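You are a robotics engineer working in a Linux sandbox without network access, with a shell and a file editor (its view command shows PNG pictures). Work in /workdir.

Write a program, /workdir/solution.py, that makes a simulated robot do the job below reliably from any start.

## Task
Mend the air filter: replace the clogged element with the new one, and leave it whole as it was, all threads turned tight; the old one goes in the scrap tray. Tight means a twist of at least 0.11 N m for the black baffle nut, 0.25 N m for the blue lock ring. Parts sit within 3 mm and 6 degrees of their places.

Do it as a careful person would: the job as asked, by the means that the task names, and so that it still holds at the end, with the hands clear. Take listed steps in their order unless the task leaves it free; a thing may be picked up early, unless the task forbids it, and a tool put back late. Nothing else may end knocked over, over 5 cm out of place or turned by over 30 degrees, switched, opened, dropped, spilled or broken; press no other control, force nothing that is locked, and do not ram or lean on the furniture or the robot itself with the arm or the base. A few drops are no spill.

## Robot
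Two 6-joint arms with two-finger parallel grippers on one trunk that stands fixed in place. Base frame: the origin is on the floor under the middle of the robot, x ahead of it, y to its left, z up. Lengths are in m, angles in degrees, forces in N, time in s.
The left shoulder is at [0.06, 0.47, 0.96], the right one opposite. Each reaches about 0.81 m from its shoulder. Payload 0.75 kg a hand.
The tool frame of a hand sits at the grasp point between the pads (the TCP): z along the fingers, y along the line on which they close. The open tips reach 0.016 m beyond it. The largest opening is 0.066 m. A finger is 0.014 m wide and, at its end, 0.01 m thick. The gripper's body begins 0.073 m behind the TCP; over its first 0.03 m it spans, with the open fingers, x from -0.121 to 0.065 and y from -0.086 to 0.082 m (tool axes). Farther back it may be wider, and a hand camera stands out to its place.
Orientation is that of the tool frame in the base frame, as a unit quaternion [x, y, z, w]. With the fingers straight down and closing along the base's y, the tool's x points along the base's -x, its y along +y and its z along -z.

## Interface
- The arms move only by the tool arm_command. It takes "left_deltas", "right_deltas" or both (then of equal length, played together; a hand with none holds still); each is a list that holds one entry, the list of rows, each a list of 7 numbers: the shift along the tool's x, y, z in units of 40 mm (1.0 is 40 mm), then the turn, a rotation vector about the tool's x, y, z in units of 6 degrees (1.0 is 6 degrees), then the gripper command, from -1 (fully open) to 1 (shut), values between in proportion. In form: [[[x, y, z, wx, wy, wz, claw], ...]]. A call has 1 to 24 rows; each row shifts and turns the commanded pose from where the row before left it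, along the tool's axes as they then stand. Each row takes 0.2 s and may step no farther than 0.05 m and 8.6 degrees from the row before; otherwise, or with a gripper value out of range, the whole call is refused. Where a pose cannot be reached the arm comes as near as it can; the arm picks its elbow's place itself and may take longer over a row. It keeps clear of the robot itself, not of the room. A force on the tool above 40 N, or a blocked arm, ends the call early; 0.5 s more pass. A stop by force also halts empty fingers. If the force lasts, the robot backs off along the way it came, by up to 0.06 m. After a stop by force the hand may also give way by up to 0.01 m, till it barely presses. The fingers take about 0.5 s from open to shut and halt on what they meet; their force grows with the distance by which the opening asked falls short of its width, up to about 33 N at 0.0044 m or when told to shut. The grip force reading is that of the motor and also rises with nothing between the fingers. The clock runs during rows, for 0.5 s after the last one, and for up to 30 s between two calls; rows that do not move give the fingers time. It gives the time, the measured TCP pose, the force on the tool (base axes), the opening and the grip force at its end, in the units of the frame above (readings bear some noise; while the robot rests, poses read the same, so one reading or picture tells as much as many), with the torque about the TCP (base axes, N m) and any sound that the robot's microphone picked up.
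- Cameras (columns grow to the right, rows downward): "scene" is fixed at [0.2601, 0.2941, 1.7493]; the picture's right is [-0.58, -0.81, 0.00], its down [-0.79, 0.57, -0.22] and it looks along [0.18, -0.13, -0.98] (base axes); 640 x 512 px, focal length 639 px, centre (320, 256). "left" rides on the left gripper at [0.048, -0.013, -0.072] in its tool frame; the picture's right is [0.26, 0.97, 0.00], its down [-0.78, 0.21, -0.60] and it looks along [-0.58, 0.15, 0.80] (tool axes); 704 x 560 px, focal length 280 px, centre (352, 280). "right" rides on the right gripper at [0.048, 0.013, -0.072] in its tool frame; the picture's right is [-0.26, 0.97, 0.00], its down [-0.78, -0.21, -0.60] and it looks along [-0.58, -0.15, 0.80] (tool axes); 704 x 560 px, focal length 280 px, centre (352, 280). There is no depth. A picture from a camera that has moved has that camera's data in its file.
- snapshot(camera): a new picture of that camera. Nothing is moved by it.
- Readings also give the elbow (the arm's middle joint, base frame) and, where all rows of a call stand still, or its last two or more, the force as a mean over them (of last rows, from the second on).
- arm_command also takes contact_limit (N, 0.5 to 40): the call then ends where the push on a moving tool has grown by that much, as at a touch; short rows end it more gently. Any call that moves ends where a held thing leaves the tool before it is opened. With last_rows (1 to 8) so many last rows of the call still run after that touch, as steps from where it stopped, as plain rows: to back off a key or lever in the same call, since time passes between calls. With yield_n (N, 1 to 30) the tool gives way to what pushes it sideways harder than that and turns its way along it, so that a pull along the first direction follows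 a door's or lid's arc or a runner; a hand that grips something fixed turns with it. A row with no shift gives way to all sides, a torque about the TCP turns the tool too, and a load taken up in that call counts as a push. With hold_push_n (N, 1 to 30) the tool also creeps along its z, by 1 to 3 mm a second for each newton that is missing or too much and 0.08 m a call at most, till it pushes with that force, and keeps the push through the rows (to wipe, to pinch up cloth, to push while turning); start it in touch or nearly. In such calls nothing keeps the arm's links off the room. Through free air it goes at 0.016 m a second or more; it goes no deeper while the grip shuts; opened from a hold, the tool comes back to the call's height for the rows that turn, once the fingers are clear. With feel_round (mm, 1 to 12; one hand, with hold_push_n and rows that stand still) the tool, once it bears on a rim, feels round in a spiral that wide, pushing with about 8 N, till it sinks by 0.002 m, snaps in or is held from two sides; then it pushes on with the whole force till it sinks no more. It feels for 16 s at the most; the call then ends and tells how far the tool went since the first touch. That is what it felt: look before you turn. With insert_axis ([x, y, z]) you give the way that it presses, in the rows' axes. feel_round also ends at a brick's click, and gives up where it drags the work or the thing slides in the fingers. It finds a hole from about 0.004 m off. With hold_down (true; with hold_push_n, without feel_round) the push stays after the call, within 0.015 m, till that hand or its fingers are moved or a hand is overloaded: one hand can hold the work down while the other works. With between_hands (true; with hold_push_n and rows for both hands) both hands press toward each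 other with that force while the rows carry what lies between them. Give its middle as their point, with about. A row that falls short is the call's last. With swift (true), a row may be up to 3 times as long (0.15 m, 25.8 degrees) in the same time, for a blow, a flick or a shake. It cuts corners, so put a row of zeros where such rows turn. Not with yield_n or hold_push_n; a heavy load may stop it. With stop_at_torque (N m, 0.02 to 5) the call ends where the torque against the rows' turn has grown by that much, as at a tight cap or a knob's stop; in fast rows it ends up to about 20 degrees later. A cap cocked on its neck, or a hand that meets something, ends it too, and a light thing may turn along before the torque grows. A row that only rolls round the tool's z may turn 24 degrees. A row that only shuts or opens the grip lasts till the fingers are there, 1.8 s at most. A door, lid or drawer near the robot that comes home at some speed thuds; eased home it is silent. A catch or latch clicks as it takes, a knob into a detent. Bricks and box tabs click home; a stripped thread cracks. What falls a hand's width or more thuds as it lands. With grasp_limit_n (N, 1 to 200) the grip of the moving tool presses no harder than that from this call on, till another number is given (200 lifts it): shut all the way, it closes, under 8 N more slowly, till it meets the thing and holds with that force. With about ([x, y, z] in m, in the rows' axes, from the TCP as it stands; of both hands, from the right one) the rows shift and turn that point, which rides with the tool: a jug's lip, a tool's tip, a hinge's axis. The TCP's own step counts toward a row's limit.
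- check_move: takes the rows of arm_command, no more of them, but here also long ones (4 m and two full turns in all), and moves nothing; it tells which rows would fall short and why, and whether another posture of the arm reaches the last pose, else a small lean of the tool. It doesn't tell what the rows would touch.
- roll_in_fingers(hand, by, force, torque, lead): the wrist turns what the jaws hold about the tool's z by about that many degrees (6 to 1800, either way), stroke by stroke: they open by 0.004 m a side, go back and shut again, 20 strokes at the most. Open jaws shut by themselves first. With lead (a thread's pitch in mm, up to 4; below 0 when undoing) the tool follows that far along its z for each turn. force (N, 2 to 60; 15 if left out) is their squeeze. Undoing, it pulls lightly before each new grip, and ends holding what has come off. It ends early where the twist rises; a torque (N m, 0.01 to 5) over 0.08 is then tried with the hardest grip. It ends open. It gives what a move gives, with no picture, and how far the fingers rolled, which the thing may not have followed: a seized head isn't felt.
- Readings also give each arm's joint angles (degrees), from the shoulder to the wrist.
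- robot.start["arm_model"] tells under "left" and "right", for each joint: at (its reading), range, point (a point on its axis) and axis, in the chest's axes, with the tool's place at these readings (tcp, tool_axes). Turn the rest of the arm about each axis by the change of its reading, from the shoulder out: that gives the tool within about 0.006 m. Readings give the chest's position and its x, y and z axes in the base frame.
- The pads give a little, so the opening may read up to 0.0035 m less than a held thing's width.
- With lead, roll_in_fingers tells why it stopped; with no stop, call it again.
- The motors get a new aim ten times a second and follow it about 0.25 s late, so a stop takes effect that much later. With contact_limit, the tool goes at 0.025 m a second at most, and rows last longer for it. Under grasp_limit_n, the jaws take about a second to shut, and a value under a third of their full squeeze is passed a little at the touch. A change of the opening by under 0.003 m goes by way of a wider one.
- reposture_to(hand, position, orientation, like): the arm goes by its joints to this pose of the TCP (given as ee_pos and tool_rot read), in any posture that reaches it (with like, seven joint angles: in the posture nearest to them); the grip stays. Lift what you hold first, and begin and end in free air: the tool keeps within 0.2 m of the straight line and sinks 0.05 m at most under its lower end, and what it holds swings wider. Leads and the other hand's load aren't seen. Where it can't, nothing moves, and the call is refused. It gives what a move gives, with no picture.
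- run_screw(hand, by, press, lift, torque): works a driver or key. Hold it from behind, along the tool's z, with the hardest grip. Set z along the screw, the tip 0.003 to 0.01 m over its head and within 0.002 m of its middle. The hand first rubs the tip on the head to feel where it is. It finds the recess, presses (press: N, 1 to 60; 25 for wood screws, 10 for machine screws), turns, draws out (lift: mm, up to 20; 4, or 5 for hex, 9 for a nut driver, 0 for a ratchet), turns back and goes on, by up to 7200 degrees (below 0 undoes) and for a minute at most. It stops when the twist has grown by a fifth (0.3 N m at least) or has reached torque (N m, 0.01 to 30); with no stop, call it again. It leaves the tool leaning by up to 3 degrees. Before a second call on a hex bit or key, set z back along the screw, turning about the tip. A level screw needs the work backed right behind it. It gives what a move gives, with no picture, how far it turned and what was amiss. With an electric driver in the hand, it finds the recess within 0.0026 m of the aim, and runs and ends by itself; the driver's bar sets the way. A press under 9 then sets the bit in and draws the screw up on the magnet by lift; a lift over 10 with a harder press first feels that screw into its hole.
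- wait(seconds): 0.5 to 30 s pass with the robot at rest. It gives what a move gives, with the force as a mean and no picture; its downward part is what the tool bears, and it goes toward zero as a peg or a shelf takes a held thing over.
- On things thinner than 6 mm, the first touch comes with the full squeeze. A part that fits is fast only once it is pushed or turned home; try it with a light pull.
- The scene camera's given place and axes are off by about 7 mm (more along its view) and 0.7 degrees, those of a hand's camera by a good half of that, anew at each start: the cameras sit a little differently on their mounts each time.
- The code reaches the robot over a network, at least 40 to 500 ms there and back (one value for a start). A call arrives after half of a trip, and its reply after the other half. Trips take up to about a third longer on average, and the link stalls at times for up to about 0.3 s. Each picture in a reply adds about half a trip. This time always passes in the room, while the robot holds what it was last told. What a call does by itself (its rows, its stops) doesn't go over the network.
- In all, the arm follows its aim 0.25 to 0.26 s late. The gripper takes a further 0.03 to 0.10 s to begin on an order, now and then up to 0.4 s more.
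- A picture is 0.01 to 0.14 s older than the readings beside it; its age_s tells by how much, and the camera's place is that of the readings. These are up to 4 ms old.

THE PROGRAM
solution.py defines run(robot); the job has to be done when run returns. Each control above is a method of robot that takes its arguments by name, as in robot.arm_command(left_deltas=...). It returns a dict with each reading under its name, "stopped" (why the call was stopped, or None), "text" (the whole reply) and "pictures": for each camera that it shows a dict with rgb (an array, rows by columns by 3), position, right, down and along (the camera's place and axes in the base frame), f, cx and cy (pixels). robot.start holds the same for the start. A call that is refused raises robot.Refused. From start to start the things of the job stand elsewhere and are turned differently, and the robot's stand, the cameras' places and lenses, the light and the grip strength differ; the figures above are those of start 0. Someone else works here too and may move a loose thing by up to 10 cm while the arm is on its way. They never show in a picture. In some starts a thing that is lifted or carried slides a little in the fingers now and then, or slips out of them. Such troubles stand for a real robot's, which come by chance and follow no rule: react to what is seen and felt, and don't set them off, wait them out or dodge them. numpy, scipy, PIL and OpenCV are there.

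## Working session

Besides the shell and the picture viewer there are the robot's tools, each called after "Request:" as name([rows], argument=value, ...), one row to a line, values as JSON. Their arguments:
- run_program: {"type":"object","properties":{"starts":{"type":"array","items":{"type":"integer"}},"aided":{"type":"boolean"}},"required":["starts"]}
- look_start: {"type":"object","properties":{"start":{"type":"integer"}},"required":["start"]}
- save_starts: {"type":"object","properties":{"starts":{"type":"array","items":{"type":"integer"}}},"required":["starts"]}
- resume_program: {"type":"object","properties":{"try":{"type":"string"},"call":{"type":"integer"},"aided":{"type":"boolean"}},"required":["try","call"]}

Start 0 reads:
time: 0.0
left_ee_pos: [0.3709, 0.2751, 1.0573]
left_tool_rot: [0.001, 1.0, 0.003, -0.006]
left_contact_force: [0.4, 0.6, 0.4]
left_ft_torque: [0.0, -0.03, 0.01]
left_opening: 0.0661
left_grasp_force: 0.0
left_joint angles: [32.0, 1.9, 0.0, 88.3, 0.1, 90.6, 31.9]
left_elbow: [0.1165, 0.4321, 1.2551]
right_ee_pos: [0.2862, -0.0458, 1.0797]
right_tool_rot: [0.0, 1.0, -0.006, -0.004]
right_contact_force: [0.1, 0.1, 1.2]
right_ft_torque: [-0.02, 0.03, 0.0]
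right_opening: 0.0662
right_grasp_force: 0.1
right_joint angles: [61.9, 28.6, 0.0, 45.1, 0.0, 107.1, 61.8]
right_elbow: [0.1516, -0.302, 1.1981]
chest position: [0.0002, 0.0002, 0.96]
chest axes: [[1.0, 0.0, 0.0], [0.0, 1.0, 0.0], [0.0, 0.0, 1.0]]
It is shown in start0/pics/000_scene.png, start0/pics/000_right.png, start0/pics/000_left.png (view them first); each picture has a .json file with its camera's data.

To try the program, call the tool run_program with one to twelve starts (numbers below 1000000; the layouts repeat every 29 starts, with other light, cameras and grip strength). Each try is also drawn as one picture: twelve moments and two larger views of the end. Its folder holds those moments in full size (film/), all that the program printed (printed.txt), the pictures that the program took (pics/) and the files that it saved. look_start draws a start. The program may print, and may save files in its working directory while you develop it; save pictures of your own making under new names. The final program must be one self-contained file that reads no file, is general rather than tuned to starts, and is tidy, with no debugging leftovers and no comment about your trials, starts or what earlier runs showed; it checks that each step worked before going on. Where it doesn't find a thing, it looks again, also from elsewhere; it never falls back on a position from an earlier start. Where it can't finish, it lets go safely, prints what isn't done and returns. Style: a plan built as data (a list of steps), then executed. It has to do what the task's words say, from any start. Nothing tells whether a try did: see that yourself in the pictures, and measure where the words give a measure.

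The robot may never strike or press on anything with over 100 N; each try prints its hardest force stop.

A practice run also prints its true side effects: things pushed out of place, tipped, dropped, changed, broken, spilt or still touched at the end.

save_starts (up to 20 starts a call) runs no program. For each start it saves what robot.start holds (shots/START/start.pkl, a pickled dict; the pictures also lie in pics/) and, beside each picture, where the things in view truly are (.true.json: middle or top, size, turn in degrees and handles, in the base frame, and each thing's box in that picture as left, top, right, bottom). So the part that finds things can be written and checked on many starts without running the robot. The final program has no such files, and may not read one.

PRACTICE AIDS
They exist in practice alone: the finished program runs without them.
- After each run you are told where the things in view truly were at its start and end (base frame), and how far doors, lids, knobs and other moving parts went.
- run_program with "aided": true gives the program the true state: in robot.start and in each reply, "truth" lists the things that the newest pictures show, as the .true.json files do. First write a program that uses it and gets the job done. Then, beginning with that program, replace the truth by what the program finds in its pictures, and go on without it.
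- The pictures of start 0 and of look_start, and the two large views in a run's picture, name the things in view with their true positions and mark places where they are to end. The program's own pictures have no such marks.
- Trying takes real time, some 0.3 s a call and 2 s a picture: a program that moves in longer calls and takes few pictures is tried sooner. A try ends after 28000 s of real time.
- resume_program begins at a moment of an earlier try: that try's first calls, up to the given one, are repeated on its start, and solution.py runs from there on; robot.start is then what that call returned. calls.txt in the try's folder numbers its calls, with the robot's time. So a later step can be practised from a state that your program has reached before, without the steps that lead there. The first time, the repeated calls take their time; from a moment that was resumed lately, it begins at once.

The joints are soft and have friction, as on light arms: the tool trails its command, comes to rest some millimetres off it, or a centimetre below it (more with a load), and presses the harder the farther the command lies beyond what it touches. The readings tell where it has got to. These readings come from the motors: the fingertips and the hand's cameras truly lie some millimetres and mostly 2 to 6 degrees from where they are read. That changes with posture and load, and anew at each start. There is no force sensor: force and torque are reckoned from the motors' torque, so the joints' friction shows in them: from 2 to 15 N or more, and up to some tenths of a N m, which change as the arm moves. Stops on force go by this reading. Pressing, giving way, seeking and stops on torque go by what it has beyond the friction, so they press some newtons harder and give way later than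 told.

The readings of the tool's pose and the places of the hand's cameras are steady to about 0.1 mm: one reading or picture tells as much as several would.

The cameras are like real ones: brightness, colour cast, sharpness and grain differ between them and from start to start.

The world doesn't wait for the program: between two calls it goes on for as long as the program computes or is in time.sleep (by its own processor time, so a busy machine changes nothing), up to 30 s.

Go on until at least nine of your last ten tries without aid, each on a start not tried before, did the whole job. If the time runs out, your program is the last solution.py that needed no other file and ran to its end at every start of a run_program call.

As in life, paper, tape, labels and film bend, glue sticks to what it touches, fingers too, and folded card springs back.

```bash
cd /workdir; ls -laR . | head -50; cat start0/pics/*.json; nproc; free -g; python3 -V
```

```text
.:
total 16
drwxr-xr-x  4 agent agent 4096 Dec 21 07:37 .
drwxr-xr-x 22 root  root  4096 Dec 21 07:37 ..
drwxr-xr-x  2 agent agent 4096 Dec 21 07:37 pics
drwxr-xr-x  3 agent agent 4096 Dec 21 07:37 start0

./pics:
total 8
drwxr-xr-x 2 agent agent 4096 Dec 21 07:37 .
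drwxr-xr-x 4 agent agent 4096 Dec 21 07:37 ..

./start0:
total 12
drwxr-xr-x 3 agent agent 4096 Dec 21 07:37 .
drwxr-xr-x 4 agent agent 4096 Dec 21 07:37 ..
drwxr-xr-x 2 agent agent 4096 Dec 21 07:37 pics

./start0/pics:
total 1352
drwxr-xr-x 2 agent agent   4096 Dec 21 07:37 .
drwxr-xr-x 3 agent agent   4096 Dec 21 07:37 ..
-rw-r--r-- 1 agent agent    198 Jan  1  1970 000_left.json
-rw-r--r-- 1 agent agent 456622 Jan  1  1970 000_left.png
-rw-r--r-- 1 agent agent    201 Jan  1  1970 000_right.json
-rw-r--r-- 1 agent agent 433573 Jan  1  1970 000_right.png
-rw-r--r-- 1 agent agent    198 Jan  1  1970 000_scene.json
-rw-r--r-- 1 agent agent 469121 Jan  1  1970 000_scene.png
{"position": [0.3234, 0.2616, 1.1295], "right": [-0.2538, 0.9672, 0.0087], "down": [0.7834, 0.2003, 0.5883], "along": [0.5672, 0.1561, -0.8086], "f": 279.9, "cx": 352.0, "cy": 280.0, "age_s": 0.023}{"position": [0.2386, -0.0318, 1.1519], "right": [0.2559, 0.9666, -0.0135], "down": [0.7798, -0.1982, 0.5938], "along": [0.5713, -0.1625, -0.8045], "f": 279.9, "cx": 352.0, "cy": 280.0, "age_s": 0.041}{"position": [0.2601, 0.2941, 1.7493], "right": [-0.5836, -0.812, 0.0], "down": [-0.7928, 0.5698, -0.2165], "along": [0.1758, -0.1264, -0.9763], "f": 639.1, "cx": 320.0, "cy": 256.0, "age_s": 0.048}2
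               total        used        free      shared  buff/cache   available
Mem:               3           0           3           0           0           3
Swap:              0           0           0
Python 3.13.15
```

View /workdir/start0/pics/000_scene.png

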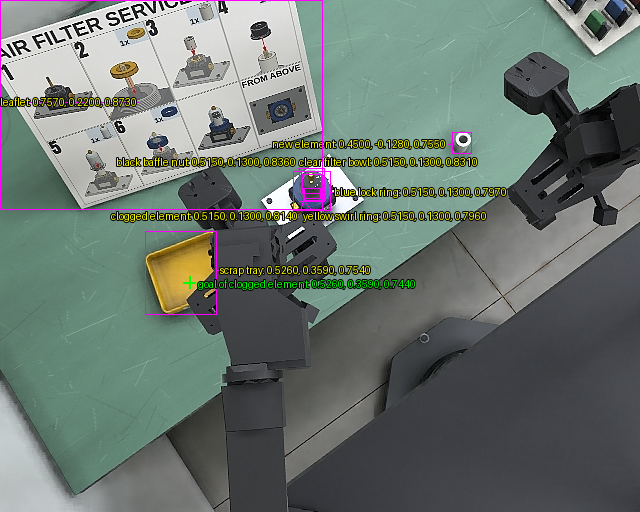

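View /workdir/start0/pics/000_right.png

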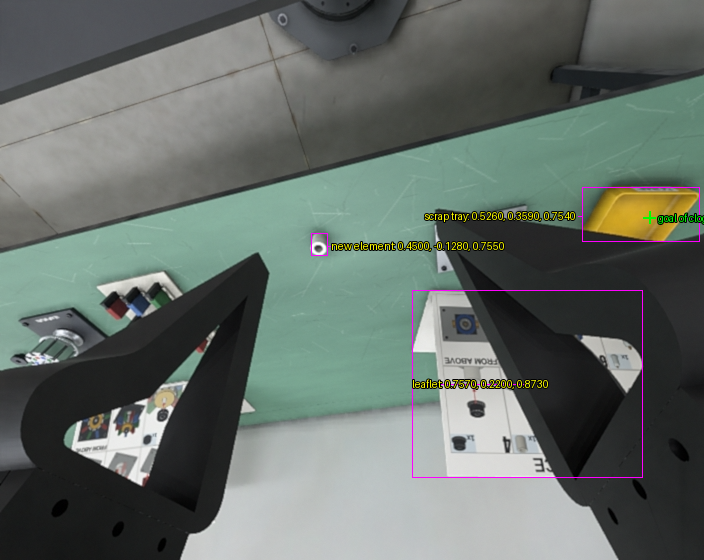

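View /workdir/start0/pics/000_left.png

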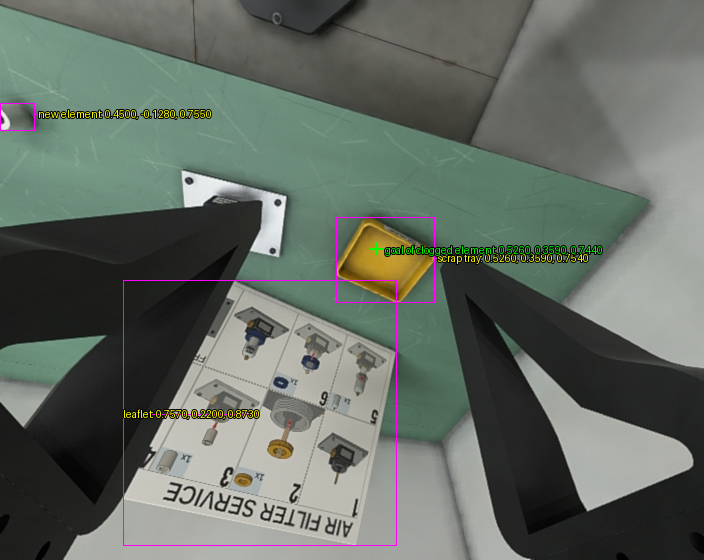

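Request:
save_starts(starts=[0,1,2,3,4,5,6,7,8,9,10,11,12,13,14])

```text
shots/0: start.pkl, pics/000_scene.true.json, pics/000_right.true.json, pics/000_left.true.json
shots/1: start.pkl, pics/000_scene.true.json, pics/000_right.true.json, pics/000_left.true.json
shots/2: start.pkl, pics/000_scene.true.json, pics/000_right.true.json, pics/000_left.true.json
shots/3: start.pkl, pics/000_scene.true.json, pics/000_right.true.json, pics/000_left.true.json
shots/4: start.pkl, pics/000_scene.true.json, pics/000_right.true.json, pics/000_left.true.json
shots/5: start.pkl, pics/000_scene.true.json, pics/000_right.true.json, pics/000_left.true.json
shots/6: start.pkl, pics/000_scene.true.json, pics/000_right.true.json, pics/000_left.true.json
shots/7: start.pkl, pics/000_scene.true.json, pics/000_right.true.json, pics/000_left.true.json
shots/8: start.pkl, pics/000_scene.true.json, pics/000_right.true.json, pics/000_left.true.json
shots/9: start.pkl, pics/000_scene.true.json, pics/000_right.true.json, pics/000_left.true.json
shots/10: start.pkl, pics/000_scene.true.json, pics/000_right.true.json, pics/000_left.true.json
shots/11: start.pkl, pics/000_scene.true.json, pics/000_right.true.json, pics/000_left.true.json
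shots/12: start.pkl, pics/000_scene.true.json, pics/000_right.true.json, pics/000_left.true.json
shots/13: start.pkl, pics/000_scene.true.json, pics/000_right.true.json, pics/000_left.true.json
shots/14: start.pkl, pics/000_scene.true.json, pics/000_right.true.json, pics/000_left.true.json
```

```bash
cd /workdir; cat shots/0/pics/000_scene.true.json; echo; python3 -c "
import pickle,pprint
d=pickle.load(open('shots/0/start.pkl','rb'))
for k,v in d.items():
    if k=='pictures':
        for c,p in v.items(): print(c,{a:(b if a!='rgb' else b.shape) for a,b in p.items()})
    else: print(k,':',v)
"; ls shots/0 shots/0/pics; pip list 2>/dev/null
```

```text
{"time_s": 0.0, "things": [{"name": "yellow swirl ring", "centre": [0.515, 0.13, 0.796], "size": [0.029, 0.029, 0.006], "yaw": -90.0, "tilt": 0, "foot_top_z": [0.793, 0.799], "box": [303, 188, 321, 200]}, {"name": "new element", "centre": [0.45, -0.128, 0.755], "size": [0.025, 0.025, 0.03], "yaw": -66.0, "tilt": 0, "foot_top_z": [0.74, 0.77], "box": [452, 132, 471, 153]}, {"name": "clear filter bowl", "centre": [0.515, 0.13, 0.831], "size": [0.049, 0.048, 0.079], "yaw": -90.0, "tilt": 0, "foot_top_z": [0.792, 0.871], "box": [299, 168, 324, 201]}, {"name": "black baffle nut", "centre": [0.515, 0.13, 0.836], "size": [0.028, 0.027, 0.015], "yaw": -90.0, "tilt": 0, "foot_top_z": [0.829, 0.844], "box": [302, 174, 321, 193]}, {"name": "blue lock ring", "centre": [0.515, 0.13, 0.797], "size": [0.058, 0.057, 0.017], "yaw": -90.0, "tilt": 0, "foot_top_z": [0.789, 0.806], "box": [293, 171, 330, 210]}, {"name": "clogged element", "centre": [0.515, 0.13, 0.814], "size": [0.025, 0.025, 0.03], "yaw": -90.0, "tilt": 0, "foot_top_z": [0.799, 0.829], "box": [304, 188, 320, 198]}, {"name": "filter scrap", "top": [0.526, 0.359, 0.744], "size":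 [0.114, 0.094], "yaw": -104.0}, {"name": "scrap tray", "centre": [0.526, 0.359, 0.754], "size": [0.12, 0.1, 0.028], "yaw": -104.0, "tilt": 0, "foot_top_z": [0.74, 0.768], "box": [145, 231, 216, 314]}, {"name": "leaflet", "centre": [0.757, 0.22, 0.873], "size": [0.42, 0.193, 0.265], "yaw": -106.0, "tilt": 0, "foot_top_z": [0.74, 1.005], "box": [0, 0, 322, 209]}]}
stopped : None
text : time: 0.0
left_ee_pos: [0.3709, 0.2751, 1.0573]
left_tool_rot: [0.001, 1.0, 0.003, -0.006]
left_contact_force: [0.4, 0.6, 0.4]
left_ft_torque: [0.0, -0.03, 0.01]
left_opening: 0.0661
left_grasp_force: 0.0
left_joint angles: [32.0, 1.9, 0.0, 88.3, 0.1, 90.6, 31.9]
left_elbow: [0.1165, 0.4321, 1.2551]
right_ee_pos: [0.2862, -0.0458, 1.0797]
right_tool_rot: [0.0, 1.0, -0.006, -0.004]
right_contact_force: [0.1, 0.1, 1.2]
right_ft_torque: [-0.02, 0.03, 0.0]
right_opening: 0.0662
right_grasp_force: 0.1
right_joint angles: [61.9, 28.6, 0.0, 45.1, 0.0, 107.1, 61.8]
right_elbow: [0.1516, -0.302, 1.1981]
chest position: [0.0002, 0.0002, 0.96]
chest axes: [[1.0, 0.0, 0.0], [0.0, 1.0, 0.0], [0.0, 0.0, 1.0]]
time : 0.0
left_ee_pos : [0.3709, 0.2751, 1.0573]
left_tool_rot : [0.001, 1.0, 0.003, -0.006]
left_contact_force : [0.4, 0.6, 0.4]
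left_ft_torque : [0.0, -0.03, 0.01]
left_opening : 0.0661
left_grasp_force : 0.0
left_joint angles : [32.0, 1.9, 0.0, 88.3, 0.1, 90.6, 31.9]
left_elbow : [0.1165, 0.4321, 1.2551]
right_ee_pos : [0.2862, -0.0458, 1.0797]
right_tool_rot : [0.0, 1.0, -0.006, -0.004]
right_contact_force : [0.1, 0.1, 1.2]
right_ft_torque : [-0.02, 0.03, 0.0]
right_opening : 0.0662
right_grasp_force : 0.1
right_joint angles : [61.9, 28.6, 0.0, 45.1, 0.0, 107.1, 61.8]
right_elbow : [0.1516, -0.302, 1.1981]
chest position : [0.0002, 0.0002, 0.96]
chest axes : [[1.0, 0.0, 0.0], [0.0, 1.0, 0.0], [0.0, 0.0, 1.0]]
scene {'position': array([0.2601, 0.2941, 1.7493]), 'right': array([-0.5836, -0.812 ,  0.    ]), 'down': array([-0.7928,  0.5698, -0.2165]), 'along': array([ 0.1758, -0.1264, -0.9763]), 'f': 639.1, 'cx': 320.0, 'cy': 256.0, 'age_s': 0.048, 'rgb': (512, 640, 3)}
right {'position': array([ 0.2386, -0.0318,  1.1519]), 'right': array([ 0.2559,  0.9666, -0.0135]), 'down': array([ 0.7798, -0.1982,  0.5938]), 'along': array([ 0.5713, -0.1625, -0.8045]), 'f': 279.9, 'cx': 352.0, 'cy': 280.0, 'age_s': 0.041, 'rgb': (560, 704, 3)}
left {'position': array([0.3234, 0.2616, 1.1295]), 'right': array([-0.2538,  0.9672,  0.0087]), 'down': array([0.7834, 0.2003, 0.5883]), 'along': array([ 0.5672,  0.1561, -0.8086]), 'f': 279.9, 'cx': 352.0, 'cy': 280.0, 'age_s': 0.023, 'rgb': (560, 704, 3)}
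arm_model : {'left': {'at': [32.05, 1.93, 0.0, 88.26, 0.09, 90.61, 31.91], 'range': [[-175.0, 175.0], [-104.0, 70.0], [0.0, 0.0], [2.0, 178.0], [-175.0, 175.0], [-105.0, 126.0], [-175.0, 175.0]], 'point': [[0.06, 0.47, -0.048], [0.06, 0.47, 0.0], [0.06, 0.47, 0.0], [0.119, 0.433, 0.2978], [0.2886, 0.3269, 0.2972], [0.3733, 0.2739, 0.2968], [0.372, 0.2745, 0.1921]], 'axis': [[0.0, 0.0, -1.0], [0.5306, 0.8476, 0.0], [0.0, 0.0, 0.0], [0.5306, 0.8476, 0.0], [-0.8476, 0.5306, 0.0033], [0.5306, 0.8476, -0.0016], [0.0126, -0.006, 0.9999]], 'slides': [False, False, False, False, False, False, False], 'tcp': [0.3709, 0.2751, 0.0971], 'tool_axes': [[-0.9999, 0.0015, 0.0118], [0.0015, 1.0, 0.006], [-0.0118, 0.006, -0.9999]]}, 'right': {'at': [61.91, 28.55, 0.0, 45.11, 0.03, 107.13, 61.83], 'range': [[-175.0, 175.0], [-104.0, 70.0], [0.0, 0.0], [2.0, 178.0], [-175.0, 175.0], [-105.0, 126.0], [-175.0, 175.0]], 'point': [[0.06, -0.47, -0.0481], [0.06, -0.47, 0.0], [0.06, -0.47, 0.0], [0.1522, -0.2973, 0.235], [0.2425, -0.128, 0.2913], [0.2877, -0.0434, 0.3194], [0.287, -0.0446, 0.2147]], 'axis': [[0.0, 0.0, 1.0], [-0.8822, 0.4709, 0.0], [0.0, 0.0, 0.0], [-0.8822, 0.4709, 0.0], [0.4519, 0.8466, 0.2813], [-0.8823, 0.4707, 0.0005], [-0.007, -0.012, -0.9999]], 'slides': [False, False, False, False, False, False, False], 'tcp': [0.2864, -0.0458, 0.1197], 'tool_axes': [[-1.0, -0.0007, 0.0062], [-0.0007, 0.9999, -0.012], [-0.0062, -0.012, -0.9999]]}}
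shots/0:
pics
start.pkl

shots/0/pics:
000_left.json
000_left.png
000_left.true.json
000_right.json
000_right.png
000_right.true.json
000_scene.json
000_scene.png
000_scene.true.json
```

View /workdir/shots/0/pics/000_scene.png

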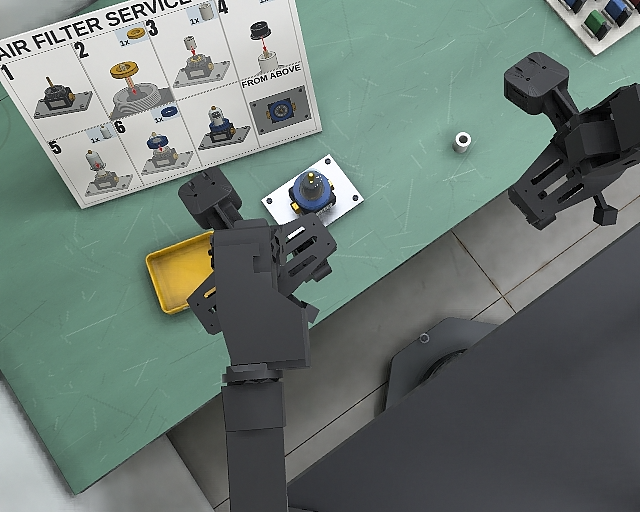

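```bash
cd /workdir; mkdir -p dev; cat > dev/mont.py <<'E'
import sys,cv2,numpy as np
def mont(files,out,cols=3,scale=1.0):
    ims=[cv2.imread(f) if isinstance(f,str) else f for f in files]
    h=max(i.shape[0] for i in ims); w=max(i.shape[1] for i in ims)
    rows=(len(ims)+cols-1)//cols
    M=np.zeros((rows*h,cols*w,3),np.uint8)
    for k,i in enumerate(ims): M[(k//cols)*h:(k//cols)*h+i.shape[0],(k%cols)*w:(k%cols)*w+i.shape[1]]=i
    if scale!=1: M=cv2.resize(M,None,fx=scale,fy=scale,interpolation=cv2.INTER_AREA if scale<1 else cv2.INTER_CUBIC)
    cv2.imwrite(out,M)
if __name__=='__main__':
    mont(sys.argv[4:],sys.argv[1],int(sys.argv[2]),float(sys.argv[3]))
E
python3 dev/mont.py dev/m1.png 3 0.9 shots/{1,2,3,4,5,6}/pics/000_scene.png
python3 dev/mont.py dev/m2.png 3 0.9 shots/{7,8,9,10,11,12}/pics/000_scene.png
python3 - <<'E'
import json,pickle
for s in range(15):
    T={}
    for c in ['scene','left','right']:
        for t in json.load(open(f'/workdir/shots/{s}/pics/000_{c}.true.json'))['things']:
            T[t['name']]=t
    d=pickle.load(open(f'/workdir/shots/{s}/start.pkl','rb'))
    print(s,d['left_ee_pos'],d['right_ee_pos'],d['chest position'],d['pictures']['scene']['position'])
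    for n,t in T.items():
        if s<3 or n in('clear filter bowl','new element','scrap tray','leaflet') or n not in ('yellow swirl ring','black baffle nut','blue lock ring','clogged element','filter scrap'): print('   ',n,t.get('centre'),t.get('size'),t.get('yaw'),t.get('tilt'),t.get('foot_top_z'))
E
```

```text
0 [0.3709, 0.2751, 1.0573] [0.2862, -0.0458, 1.0797] [0.0002, 0.0002, 0.96] [0.2601 0.2941 1.7493]
    yellow swirl ring [0.515, 0.13, 0.796] [0.029, 0.029, 0.006] -90.0 0 [0.793, 0.799]
    new element [0.45, -0.128, 0.755] [0.025, 0.025, 0.03] -66.0 0 [0.74, 0.77]
    clear filter bowl [0.515, 0.13, 0.831] [0.049, 0.048, 0.079] -90.0 0 [0.792, 0.871]
    black baffle nut [0.515, 0.13, 0.836] [0.028, 0.027, 0.015] -90.0 0 [0.829, 0.844]
    blue lock ring [0.515, 0.13, 0.797] [0.058, 0.057, 0.017] -90.0 0 [0.789, 0.806]
    clogged element [0.515, 0.13, 0.814] [0.025, 0.025, 0.03] -90.0 0 [0.799, 0.829]
    filter scrap None [0.114, 0.094] -104.0 None None
    scrap tray [0.526, 0.359, 0.754] [0.12, 0.1, 0.028] -104.0 0 [0.74, 0.768]
    leaflet [0.757, 0.22, 0.873] [0.42, 0.193, 0.265] -106.0 0 [0.74, 1.005]
1 [0.3115, 0.1698, 1.079] [0.2869, -0.0425, 1.0656] [-0.0001, -0.0, 0.96] [ 0.0629 -0.678   1.7739]
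    yellow swirl ring [0.415, 0.08, 0.796] [0.029, 0.029, 0.006] -90.0 0 [0.793, 0.799]
    new element [0.521, -0.148, 0.755] [0.025, 0.025, 0.03] -175.0 0 [0.74, 0.77]
    clear filter bowl [0.415, 0.08, 0.831] [0.049, 0.048, 0.079] -90.0 0 [0.792, 0.871]
    black baffle nut [0.415, 0.08, 0.836] [0.028, 0.027, 0.015] -90.0 0 [0.829, 0.844]
    blue lock ring [0.415, 0.08, 0.797] [0.058, 0.057, 0.017] -90.0 0 [0.789, 0.806]
    clogged element [0.415, 0.08, 0.814] [0.025, 0.025, 0.03] -90.0 0 [0.799, 0.829]
    filter scrap None [0.114, 0.094] -73.0 None None
    scrap tray [0.378, 0.295, 0.754] [0.12, 0.1, 0.028] -73.0 0 [0.74, 0.768]
    leaflet [0.659, 0.03, 0.873] [0.42, 0.193, 0.265] -89.0 0 [0.74, 1.005]
2 [0.3941, 0.3434, 1.063] [0.3528, -0.0346, 1.0197] [0.0, 0.0001, 0.9602] [-0.2965 -0.2744  1.8162]
    yellow swirl ring [0.465, 0.08, 0.796] [0.029, 0.029, 0.006] -90.0 0 [0.793, 0.799]
    new element [0.349, 0.185, 0.755] [0.025, 0.025, 0.03] -29.0 0 [0.74, 0.77]
    clear filter bowl [0.465, 0.08, 0.831] [0.049, 0.048, 0.079] -90.0 0 [0.792, 0.871]
    black baffle nut [0.465, 0.08, 0.836] [0.028, 0.027, 0.015] -90.0 0 [0.829, 0.844]
    blue lock ring [0.465, 0.08, 0.797] [0.058, 0.057, 0.017] -90.0 0 [0.789, 0.806]
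    clogged element [0.465, 0.08, 0.814] [0.025, 0.025, 0.03] -90.0 0 [0.799, 0.829]
    filter scrap None [0.114, 0.094] -105.0 None None
    scrap tray [0.407, 0.304, 0.754] [0.12, 0.1, 0.028] -105.0 0 [0.74, 0.768]
3 [0.2841, 0.2119, 1.1446] [0.3538, -0.0115, 1.0192] [-0.0, -0.0, 0.96] [ 0.2634 -0.5999  1.371 ]
    new element [0.353, -0.074, 0.755] [0.025, 0.025, 0.03] -121.0 0 [0.74, 0.77]
    clear filter bowl [0.465, 0.13, 0.831] [0.049, 0.048, 0.079] -90.0 0 [0.792, 0.871]
    scrap tray [0.371, 0.384, 0.754] [0.12, 0.1, 0.028] -84.0 0 [0.74, 0.768]
4 [0.367, 0.2697, 1.0461] [0.3419, -0.0904, 1.0429] [-0.0, -0.0001, 0.9601] [0.1077 0.4954 1.5913]
    new element [0.466, -0.185, 0.755] [0.025, 0.025, 0.03] -86.0 0 [0.74, 0.77]
    clear filter bowl [0.415, 0.08, 0.831] [0.049, 0.048, 0.079] -90.0 0 [0.792, 0.871]
    scrap tray [0.531, 0.337, 0.754] [0.12, 0.1, 0.028] -91.0 0 [0.74, 0.768]
5 [0.3641, 0.3132, 1.0531] [0.2872, -0.0423, 1.0858] [0.0001, -0.0001, 0.9599] [-0.2641  0.5     1.376 ]
    new element [0.309, -0.058, 0.755] [0.025, 0.025, 0.03] 124.0 0 [0.74, 0.77]
    clear filter bowl [0.415, 0.08, 0.831] [0.049, 0.048, 0.079] -90.0 0 [0.792, 0.871]
    scrap tray [0.378, 0.232, 0.754] [0.12, 0.1, 0.028] -83.0 0 [0.74, 0.768]
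    leaflet [0.65, -0.002, 0.873] [0.42, 0.193, 0.265] -80.0 0 [0.74, 1.005]
6 [0.3176, 0.2724, 1.1165] [0.3506, -0.0485, 1.02] [0.0003, -0.0, 0.96] [ 0.4202 -0.517   1.4949]
    new element [0.332, -0.055, 0.755] [0.025, 0.025, 0.03] 161.0 0 [0.74, 0.77]
    clear filter bowl [0.415, 0.08, 0.831] [0.049, 0.048, 0.079] -90.0 0 [0.792, 0.871]
    scrap tray [0.466, 0.288, 0.754] [0.12, 0.1, 0.028] -84.0 0 [0.74, 0.768]
7 [0.3296, 0.2575, 1.0566] [0.3504, -0.051, 1.0194] [0.0001, 0.0, 0.96] [-0.2952 -0.2555  1.209 ]
    new element [0.417, -0.126, 0.755] [0.025, 0.025, 0.03] 41.0 0 [0.74, 0.77]
    clear filter bowl [0.365, 0.13, 0.831] [0.049, 0.048, 0.079] -90.0 0 [0.792, 0.871]
    scrap tray [0.379, 0.403, 0.754] [0.12, 0.1, 0.028] -88.0 0 [0.74, 0.768]
    leaflet [0.71, 0.033, 0.873] [0.42, 0.193, 0.265] -107.0 0 [0.74, 1.005]
8 [0.3513, 0.3008, 1.0429] [0.3537, -0.0184, 1.0194] [0.0, -0.0, 0.9602] [ 0.2593 -0.7457  1.7593]
    new element [0.354, -0.076, 0.755] [0.025, 0.025, 0.03] -37.0 0 [0.74, 0.77]
    clear filter bowl [0.415, 0.08, 0.831] [0.049, 0.048, 0.079] -90.0 0 [0.792, 0.871]
    scrap tray [0.331, 0.371, 0.754] [0.12, 0.1, 0.028] -89.0 0 [0.74, 0.768]
    leaflet [0.631, 0.037, 0.873] [0.42, 0.193, 0.265] -72.0 0 [0.74, 1.005]
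9 [0.3661, 0.3458, 1.0441] [0.2854, -0.0506, 1.0518] [0.0, 0.0, 0.96] [-0.3113 -0.2656  1.843 ]
    new element [0.4, -0.127, 0.755] [0.025, 0.025, 0.03] -93.0 0 [0.74, 0.77]
    clear filter bowl [0.415, 0.13, 0.831] [0.049, 0.048, 0.079] -90.0 0 [0.792, 0.871]
    scrap tray [0.344, 0.374, 0.754] [0.12, 0.1, 0.028] -78.0 0 [0.74, 0.768]
    leaflet [0.682, 0.245, 0.873] [0.42, 0.193, 0.265] -111.0 0 [0.74, 1.005]
10 [0.3118, 0.2798, 1.1384] [0.3537, -0.0109, 1.0182] [-0.0001, -0.0, 0.96] [ 0.2578 -0.5115  1.4665]
    new element [0.377, 0.183, 0.755] [0.025, 0.025, 0.03] -170.0 0 [0.74, 0.77]
    clear filter bowl [0.315, 0.08, 0.831] [0.049, 0.048, 0.079] -90.0 0 [0.792, 0.871]
    leaflet [0.657, 0.056, 0.873] [0.42, 0.193, 0.265] -84.0 0 [0.74, 1.005]
    scrap tray [0.397, 0.345, 0.754] [0.12, 0.1, 0.028] -78.0 0 [0.74, 0.768]
11 [0.3111, 0.3329, 1.1103] [0.3536, -0.0235, 1.0188] [-0.0, 0.0, 0.9599] [-0.5814 -0.4214  1.9352]
    new element [0.403, -0.086, 0.755] [0.025, 0.025, 0.03] -47.0 0 [0.74, 0.77]
    clear filter bowl [0.415, 0.18, 0.831] [0.049, 0.048, 0.079] -90.0 0 [0.792, 0.871]
    scrap tray [0.48, 0.361, 0.754] [0.12, 0.1, 0.028] -90.0 0 [0.74, 0.768]
    leaflet [0.744, 0.094, 0.873] [0.42, 0.193, 0.265] -107.0 0 [0.74, 1.005]
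12 [0.3271, 0.261, 1.1118] [0.3513, -0.0453, 1.0195] [-0.0, 0.0001, 0.96] [0.0955 0.0299 1.7078]
    new element [0.407, 0.06, 0.755] [0.025, 0.025, 0.03] 43.0 0 [0.74, 0.77]
    clear filter bowl [0.315, 0.08, 0.831] [0.049, 0.048, 0.079] -90.0 0 [0.792, 0.871]
    leaflet [0.642, -0.049, 0.873] [0.42, 0.193, 0.265] -108.0 0 [0.74, 1.005]
    scrap tray [0.376, 0.272, 0.754] [0.12, 0.1, 0.028] -70.0 0 [0.74, 0.768]
13 [0.3586, 0.2774, 1.092] [0.3521, -0.0346, 1.0194] [-0.0001, 0.0001, 0.96] [0.1875 0.098  1.7776]
    new element [0.292, -0.081, 0.755] [0.025, 0.025, 0.03] -171.0 0 [0.74, 0.77]
    clear filter bowl [0.365, 0.08, 0.831] [0.049, 0.048, 0.079] -90.0 0 [0.792, 0.871]
    scrap tray [0.38, 0.316, 0.754] [0.12, 0.1, 0.028] -121.0 0 [0.74, 0.768]
14 [0.3558, 0.3398, 1.0678] [0.2898, 0.0089, 1.0188] [-0.0, 0.0002, 0.96] [-0.2565 -0.1018  1.1813]
    new element [0.375, 0.04, 0.755] [0.025, 0.025, 0.03] 125.0 0 [0.74, 0.77]
    clear filter bowl [0.415, 0.13, 0.831] [0.049, 0.048, 0.079] -90.0 0 [0.792, 0.871]
    scrap tray [0.497, 0.355, 0.754] [0.12, 0.1, 0.028] -97.0 0 [0.74, 0.768]
```

View /workdir/dev/m1.png

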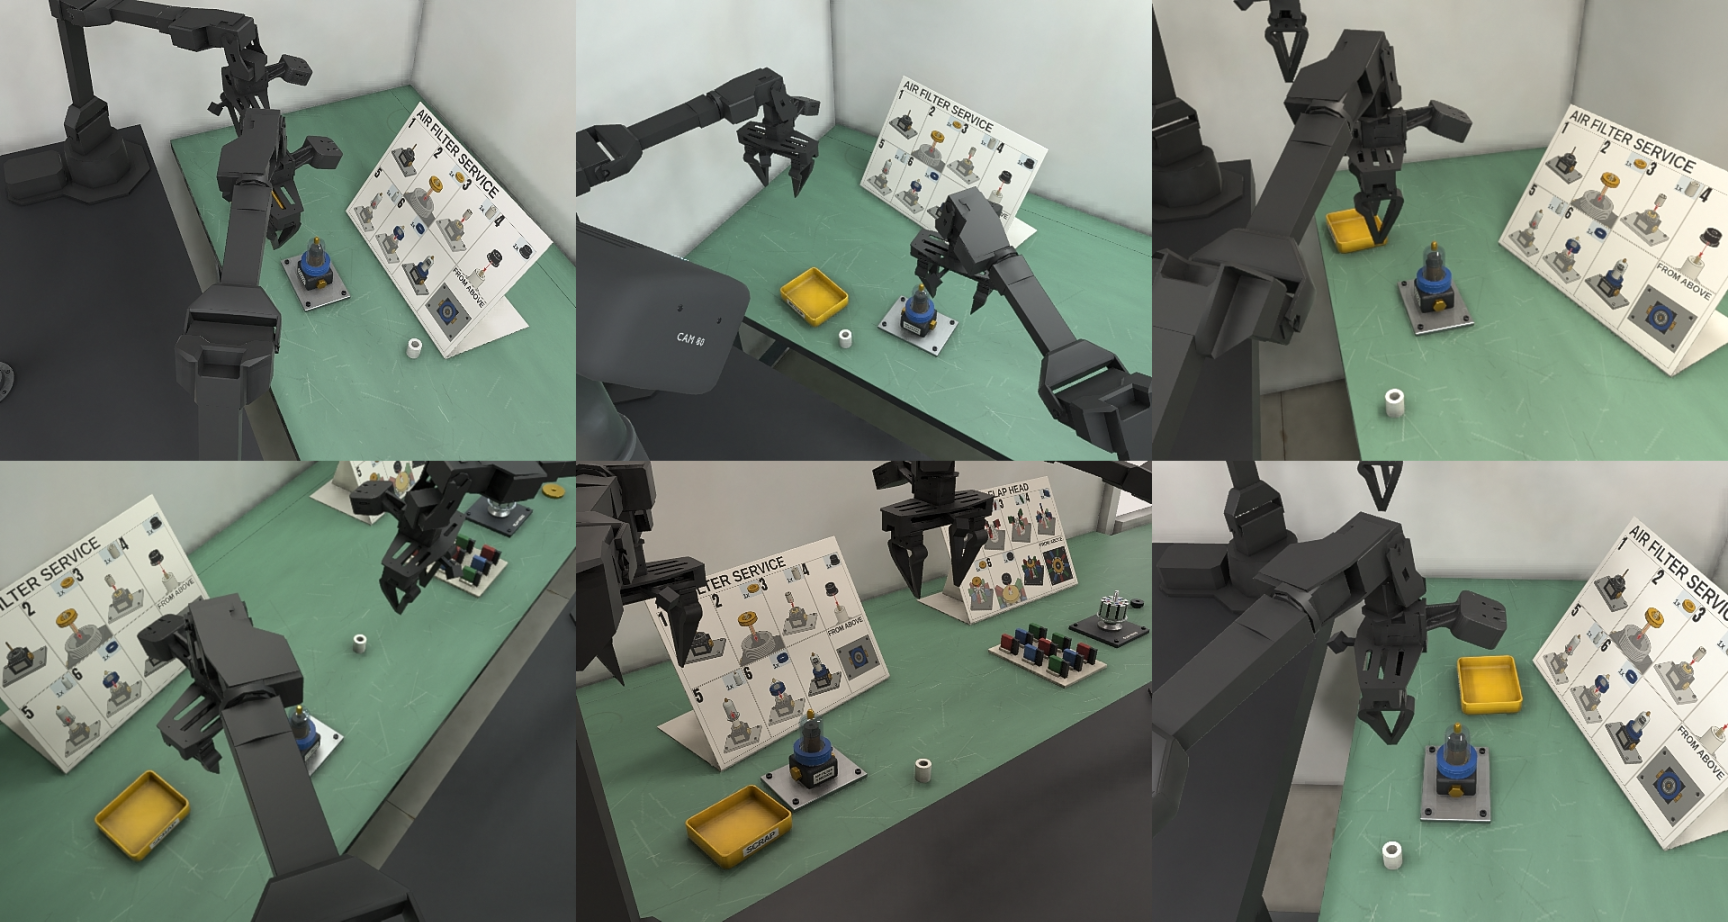

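View /workdir/dev/m2.png

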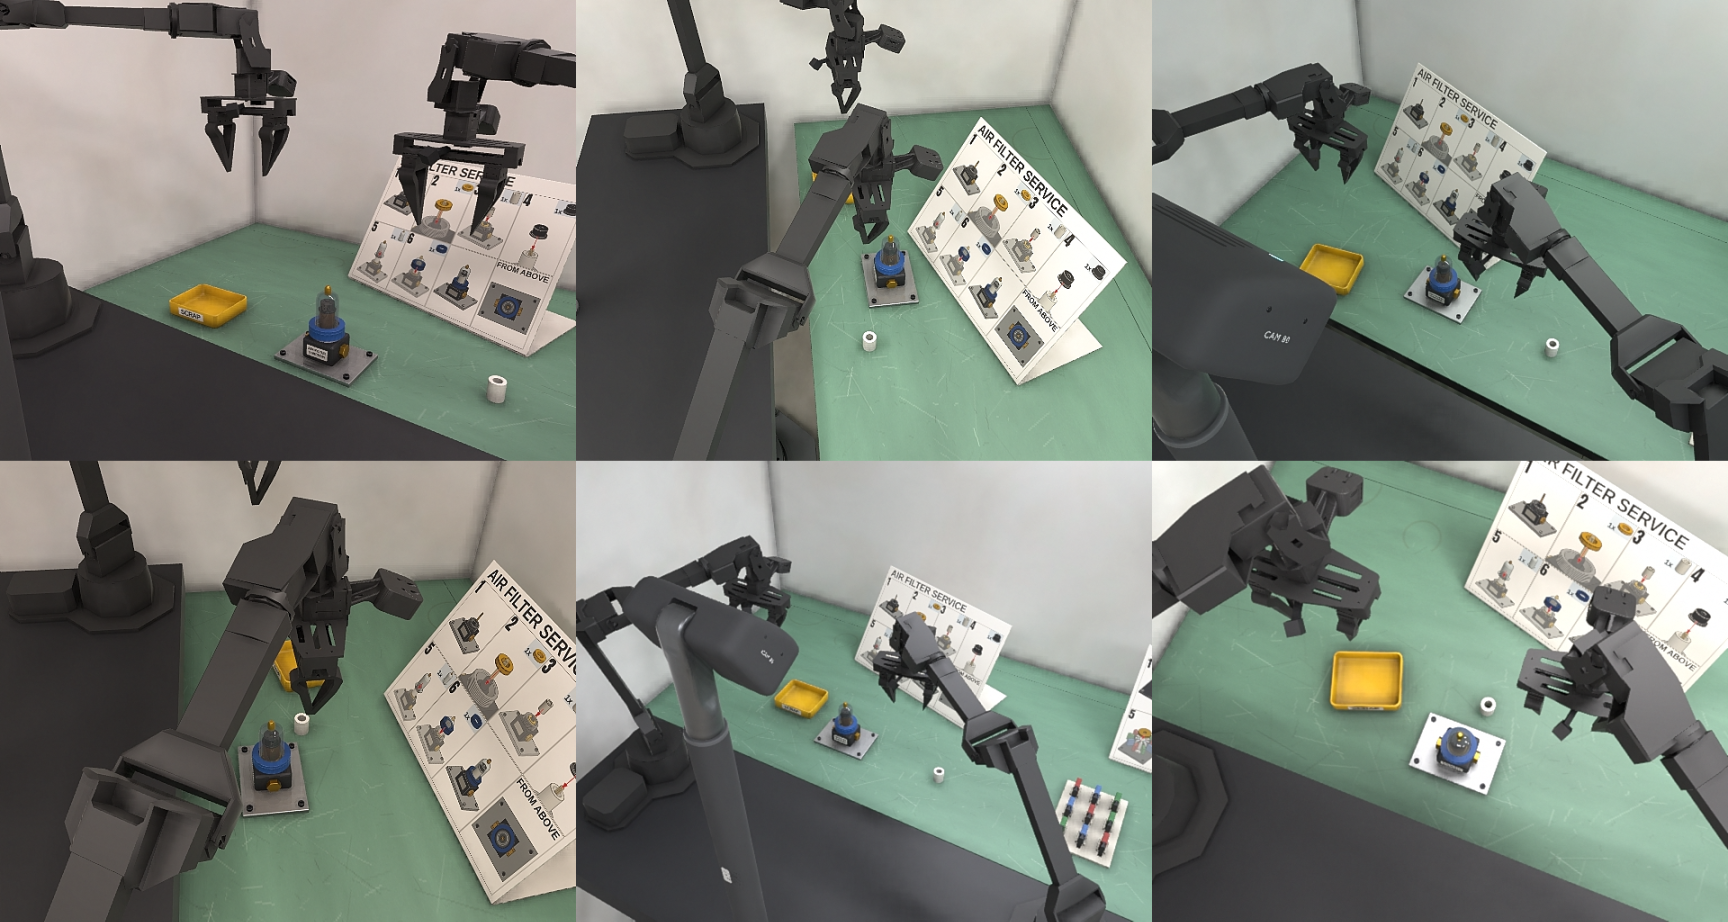

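Request:
save_starts(starts=[15,16,17,18,19,20,21,22,23,24,25,26,27,28])

```text
shots/15: start.pkl, pics/000_scene.true.json, pics/000_right.true.json, pics/000_left.true.json
shots/16: start.pkl, pics/000_scene.true.json, pics/000_right.true.json, pics/000_left.true.json
shots/17: start.pkl, pics/000_scene.true.json, pics/000_right.true.json, pics/000_left.true.json
shots/18: start.pkl, pics/000_scene.true.json, pics/000_right.true.json, pics/000_left.true.json
shots/19: start.pkl, pics/000_scene.true.json, pics/000_right.true.json, pics/000_left.true.json
shots/20: start.pkl, pics/000_scene.true.json, pics/000_right.true.json, pics/000_left.true.json
shots/21: start.pkl, pics/000_scene.true.json, pics/000_right.true.json, pics/000_left.true.json
shots/22: start.pkl, pics/000_scene.true.json, pics/000_right.true.json, pics/000_left.true.json
shots/23: start.pkl, pics/000_scene.true.json, pics/000_right.true.json, pics/000_left.true.json
shots/24: start.pkl, pics/000_scene.true.json, pics/000_right.true.json, pics/000_left.true.json
shots/25: start.pkl, pics/000_scene.true.json, pics/000_right.true.json, pics/000_left.true.json
shots/26: start.pkl, pics/000_scene.true.json, pics/000_right.true.json, pics/000_left.true.json
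shots/27: start.pkl, pics/000_scene.true.json, pics/000_right.true.json, pics/000_left.true.json
shots/28: start.pkl, pics/000_scene.true.json, pics/000_right.true.json, pics/000_left.true.json
```

```bash
cd /workdir; cat > dev/lib0.py <<'E'
import numpy as np, pickle, os, math
from scipy.spatial.transform import Rotation as Rot
np.set_printoptions(precision=4, suppress=True, linewidth=160)
DOWN = np.array([[-1,0,0],[0,1,0],[0,0,-1.]])
def Rz(d): return Rot.from_euler('z',d,degrees=True).as_matrix()
def down(yaw): return Rz(yaw)@DOWN
def pose(r,h): return np.array(r[h+'_ee_pos']), Rot.from_quat(r[h+'_tool_rot']).as_matrix()
def rows_to(p0,R0,p1,R1,g,step=0.03,ang=8.0,nmin=1):
    rv=Rot.from_matrix(R0.T@R1).as_rotvec()
    n=max(nmin,int(math.ceil(np.linalg.norm(p1-p0)/step)),int(math.ceil(np.degrees(np.linalg.norm(rv))/ang)))
    out=[];R=R0
    for i in range(n):
        d=R.T@(p1-p0)/n
        out.append([*map(float,d/0.04),*map(float,np.degrees(rv)/n/6),g])
        R=R@Rot.from_rotvec(rv/n).as_matrix()
    return out
E
cat dev/lib0.py - > solution.py <<'E'
def run(robot):
    print(os.getcwd(), os.listdir('.'), os.path.exists('/workdir/dev'))
    r=robot.start
    print(r.get('truth'))
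    log=[]
    def cmd(h,rows,**k):
        r=robot.arm_command(**{h+'_deltas':[rows]},**k); log.append(r)
        print(h,len(rows),'t',r['time'],r[h+'_ee_pos'],Rot.from_matrix(pose(r,h)[1]@DOWN.T).as_rotvec(degrees=True),r[h+'_contact_force'],r['stopped'],list(r['pictures']))
        return r
    p,R=pose(r,'left')
    F=np.array([0.515,0.13,0.0])
    t=F+[0,0,0.96]
    r=cmd('left',rows_to(p,R,t,down(0),-1))
    print(r['text']); print({k:v for k,v in r.items() if k not in('text','pictures')})
    r=cmd('left',[[0,0,0,0,0,0,-1]]*2)
    r=cmd('left',[[0,0,0,0,0,0,-1]]*2)
    s=robot.snapshot(camera='left'); print(s['text'],list(s)); log.append(s)
    p,R=t,down(0)
    for t,Rt in [(F+[0,0,0.92],down(0)),(F+[-0.03,0,0.90],down(0)),(F+[0.03,0,0.90],down(0)),(F+[0.0,0,0.90],down(-40)),(F+[0.0,0,0.90],down(-90))]:
        print('cmd',t)
        r=cmd('left',rows_to(p,R,t,Rt,-1)); p,R=t,Rt
        s=robot.snapshot(camera='left'); log.append(s)
    s=robot.snapshot(camera='scene')
    print(robot.check_move(left_deltas=[rows_to(p,R,np.array([0.45,-0.128,0.76]),down(-50),-1,step=0.1)])['text'])
    print(robot.wait(seconds=0.5)['text'])
E
python3 - <<'E'
import json,pickle,numpy as np
for s in range(29):
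    T={}
    for c in ['scene','left','right']:
        for t in json.load(open(f'/workdir/shots/{s}/pics/000_{c}.true.json'))['things']:
            T[t['name']]=t
    g=lambda n:np.array(T[n]['centre'][:2]) if n in T else np.array([np.nan]*2)
    L=np.array([.06,.47]);R=np.array([.06,-.47])
    f,e,t=g('clear filter bowl'),g('new element'),g('scrap tray')
    print(s,'F',f,T['clear filter bowl']['yaw'],T['clear filter bowl']['centre'][2],'%.2f'%np.linalg.norm(f-L),'E',e,'%.2f %.2f'%(np.linalg.norm(e-L),np.linalg.norm(e-R)),'dF %.3f'%np.linalg.norm(e-f),'T',t,'Lf',g('leaflet'),T.get('leaflet',{}).get('yaw'),[n for n in T if n not in('yellow swirl ring','black baffle nut','blue lock ring','clogged element','filter scrap','clear filter bowl','new element','scrap tray','leaflet')])
E
```

```text
0 F [0.515 0.13 ] -90.0 0.831 0.57 E [ 0.45  -0.128] 0.71 0.52 dF 0.266 T [0.526 0.359] Lf [0.757 0.22 ] -106.0 []
1 F [0.415 0.08 ] -90.0 0.831 0.53 E [ 0.521 -0.148] 0.77 0.56 dF 0.251 T [0.378 0.295] Lf [0.659 0.03 ] -89.0 []
2 F [0.465 0.08 ] -90.0 0.831 0.56 E [0.349 0.185] 0.41 0.72 dF 0.156 T [0.407 0.304] Lf [nan nan] None []
3 F [0.465 0.13 ] -90.0 0.831 0.53 E [ 0.353 -0.074] 0.62 0.49 dF 0.233 T [0.371 0.384] Lf [nan nan] None []
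4 F [0.415 0.08 ] -90.0 0.831 0.53 E [ 0.466 -0.185] 0.77 0.50 dF 0.270 T [0.531 0.337] Lf [nan nan] None []
5 F [0.415 0.08 ] -90.0 0.831 0.53 E [ 0.309 -0.058] 0.58 0.48 dF 0.174 T [0.378 0.232] Lf [ 0.65  -0.002] -80.0 []
6 F [0.415 0.08 ] -90.0 0.831 0.53 E [ 0.332 -0.055] 0.59 0.50 dF 0.158 T [0.466 0.288] Lf [nan nan] None []
7 F [0.365 0.13 ] -90.0 0.831 0.46 E [ 0.417 -0.126] 0.69 0.50 dF 0.261 T [0.379 0.403] Lf [0.71  0.033] -107.0 []
8 F [0.415 0.08 ] -90.0 0.831 0.53 E [ 0.354 -0.076] 0.62 0.49 dF 0.168 T [0.331 0.371] Lf [0.631 0.037] -72.0 []
9 F [0.415 0.13 ] -90.0 0.831 0.49 E [ 0.4   -0.127] 0.69 0.48 dF 0.257 T [0.344 0.374] Lf [0.682 0.245] -111.0 []
10 F [0.315 0.08 ] -90.0 0.831 0.47 E [0.377 0.183] 0.43 0.73 dF 0.120 T [0.397 0.345] Lf [0.657 0.056] -84.0 []
11 F [0.415 0.18 ] -90.0 0.831 0.46 E [ 0.403 -0.086] 0.65 0.51 dF 0.266 T [0.48  0.361] Lf [0.744 0.094] -107.0 []
12 F [0.315 0.08 ] -90.0 0.831 0.47 E [0.407 0.06 ] 0.54 0.63 dF 0.094 T [0.376 0.272] Lf [ 0.642 -0.049] -108.0 []
13 F [0.365 0.08 ] -90.0 0.831 0.50 E [ 0.292 -0.081] 0.60 0.45 dF 0.177 T [0.38  0.316] Lf [nan nan] None []
14 F [0.415 0.13 ] -90.0 0.831 0.49 E [0.375 0.04 ] 0.53 0.60 dF 0.098 T [0.497 0.355] Lf [nan nan] None []
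15 F [0.415 0.08 ] -90.0 0.831 0.53 E [0.453 0.252] 0.45 0.82 dF 0.176 T [0.345 0.321] Lf [0.647 0.088] -82.0 []
16 F [0.415 0.13 ] -90.0 0.831 0.49 E [ 0.294 -0.058] 0.58 0.47 dF 0.224 T [0.334 0.284] Lf [nan nan] None []
17 F [0.465 0.08 ] -90.0 0.831 0.56 E [ 0.485 -0.096] 0.71 0.57 dF 0.177 T [nan nan] Lf [nan nan] None []
18 F [0.415 0.08 ] -90.0 0.831 0.53 E [ 0.456 -0.107] 0.70 0.54 dF 0.191 T [0.456 0.263] Lf [nan nan] None []
19 F [0.415 0.08 ] -90.0 0.831 0.53 E [ 0.385 -0.173] 0.72 0.44 dF 0.255 T [0.371 0.308] Lf [nan nan] None []
20 F [0.365 0.13 ] -90.0 0.831 0.46 E [ 0.368 -0.044] 0.60 0.53 dF 0.174 T [0.311 0.392] Lf [0.623 0.022] -102.0 []
21 F [0.465 0.08 ] -90.0 0.831 0.56 E [ 0.484 -0.104] 0.71 0.56 dF 0.185 T [nan nan] Lf [nan nan] None []
22 F [0.315 0.08 ] -90.0 0.831 0.47 E [ 0.352 -0.095] 0.64 0.48 dF 0.179 T [0.424 0.245] Lf [0.619 0.197] -93.0 []
23 F [0.365 0.08 ] -90.0 0.831 0.50 E [ 0.358 -0.115] 0.66 0.46 dF 0.195 T [0.344 0.253] Lf [0.6   0.128] -105.0 []
24 F [0.415 0.08 ] -90.0 0.831 0.53 E [ 0.527 -0.077] 0.72 0.61 dF 0.193 T [0.347 0.3  ] Lf [nan nan] None []
25 F [0.465 0.08 ] -90.0 0.831 0.56 E [ 0.516 -0.171] 0.79 0.55 dF 0.256 T [nan nan] Lf [nan nan] None []
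26 F [0.365 0.13 ] -90.0 0.831 0.46 E [0.485 0.077] 0.58 0.69 dF 0.131 T [0.434 0.325] Lf [0.674 0.022] -101.0 []
27 F [0.465 0.08 ] -90.0 0.831 0.56 E [ 0.542 -0.233] 0.85 0.54 dF 0.322 T [0.433 0.295] Lf [nan nan] None []
28 F [0.465 0.13 ] -90.0 0.831 0.53 E [0.349 0.058] 0.50 0.60 dF 0.137 T [0.395 0.355] Lf [nan nan] None []
```

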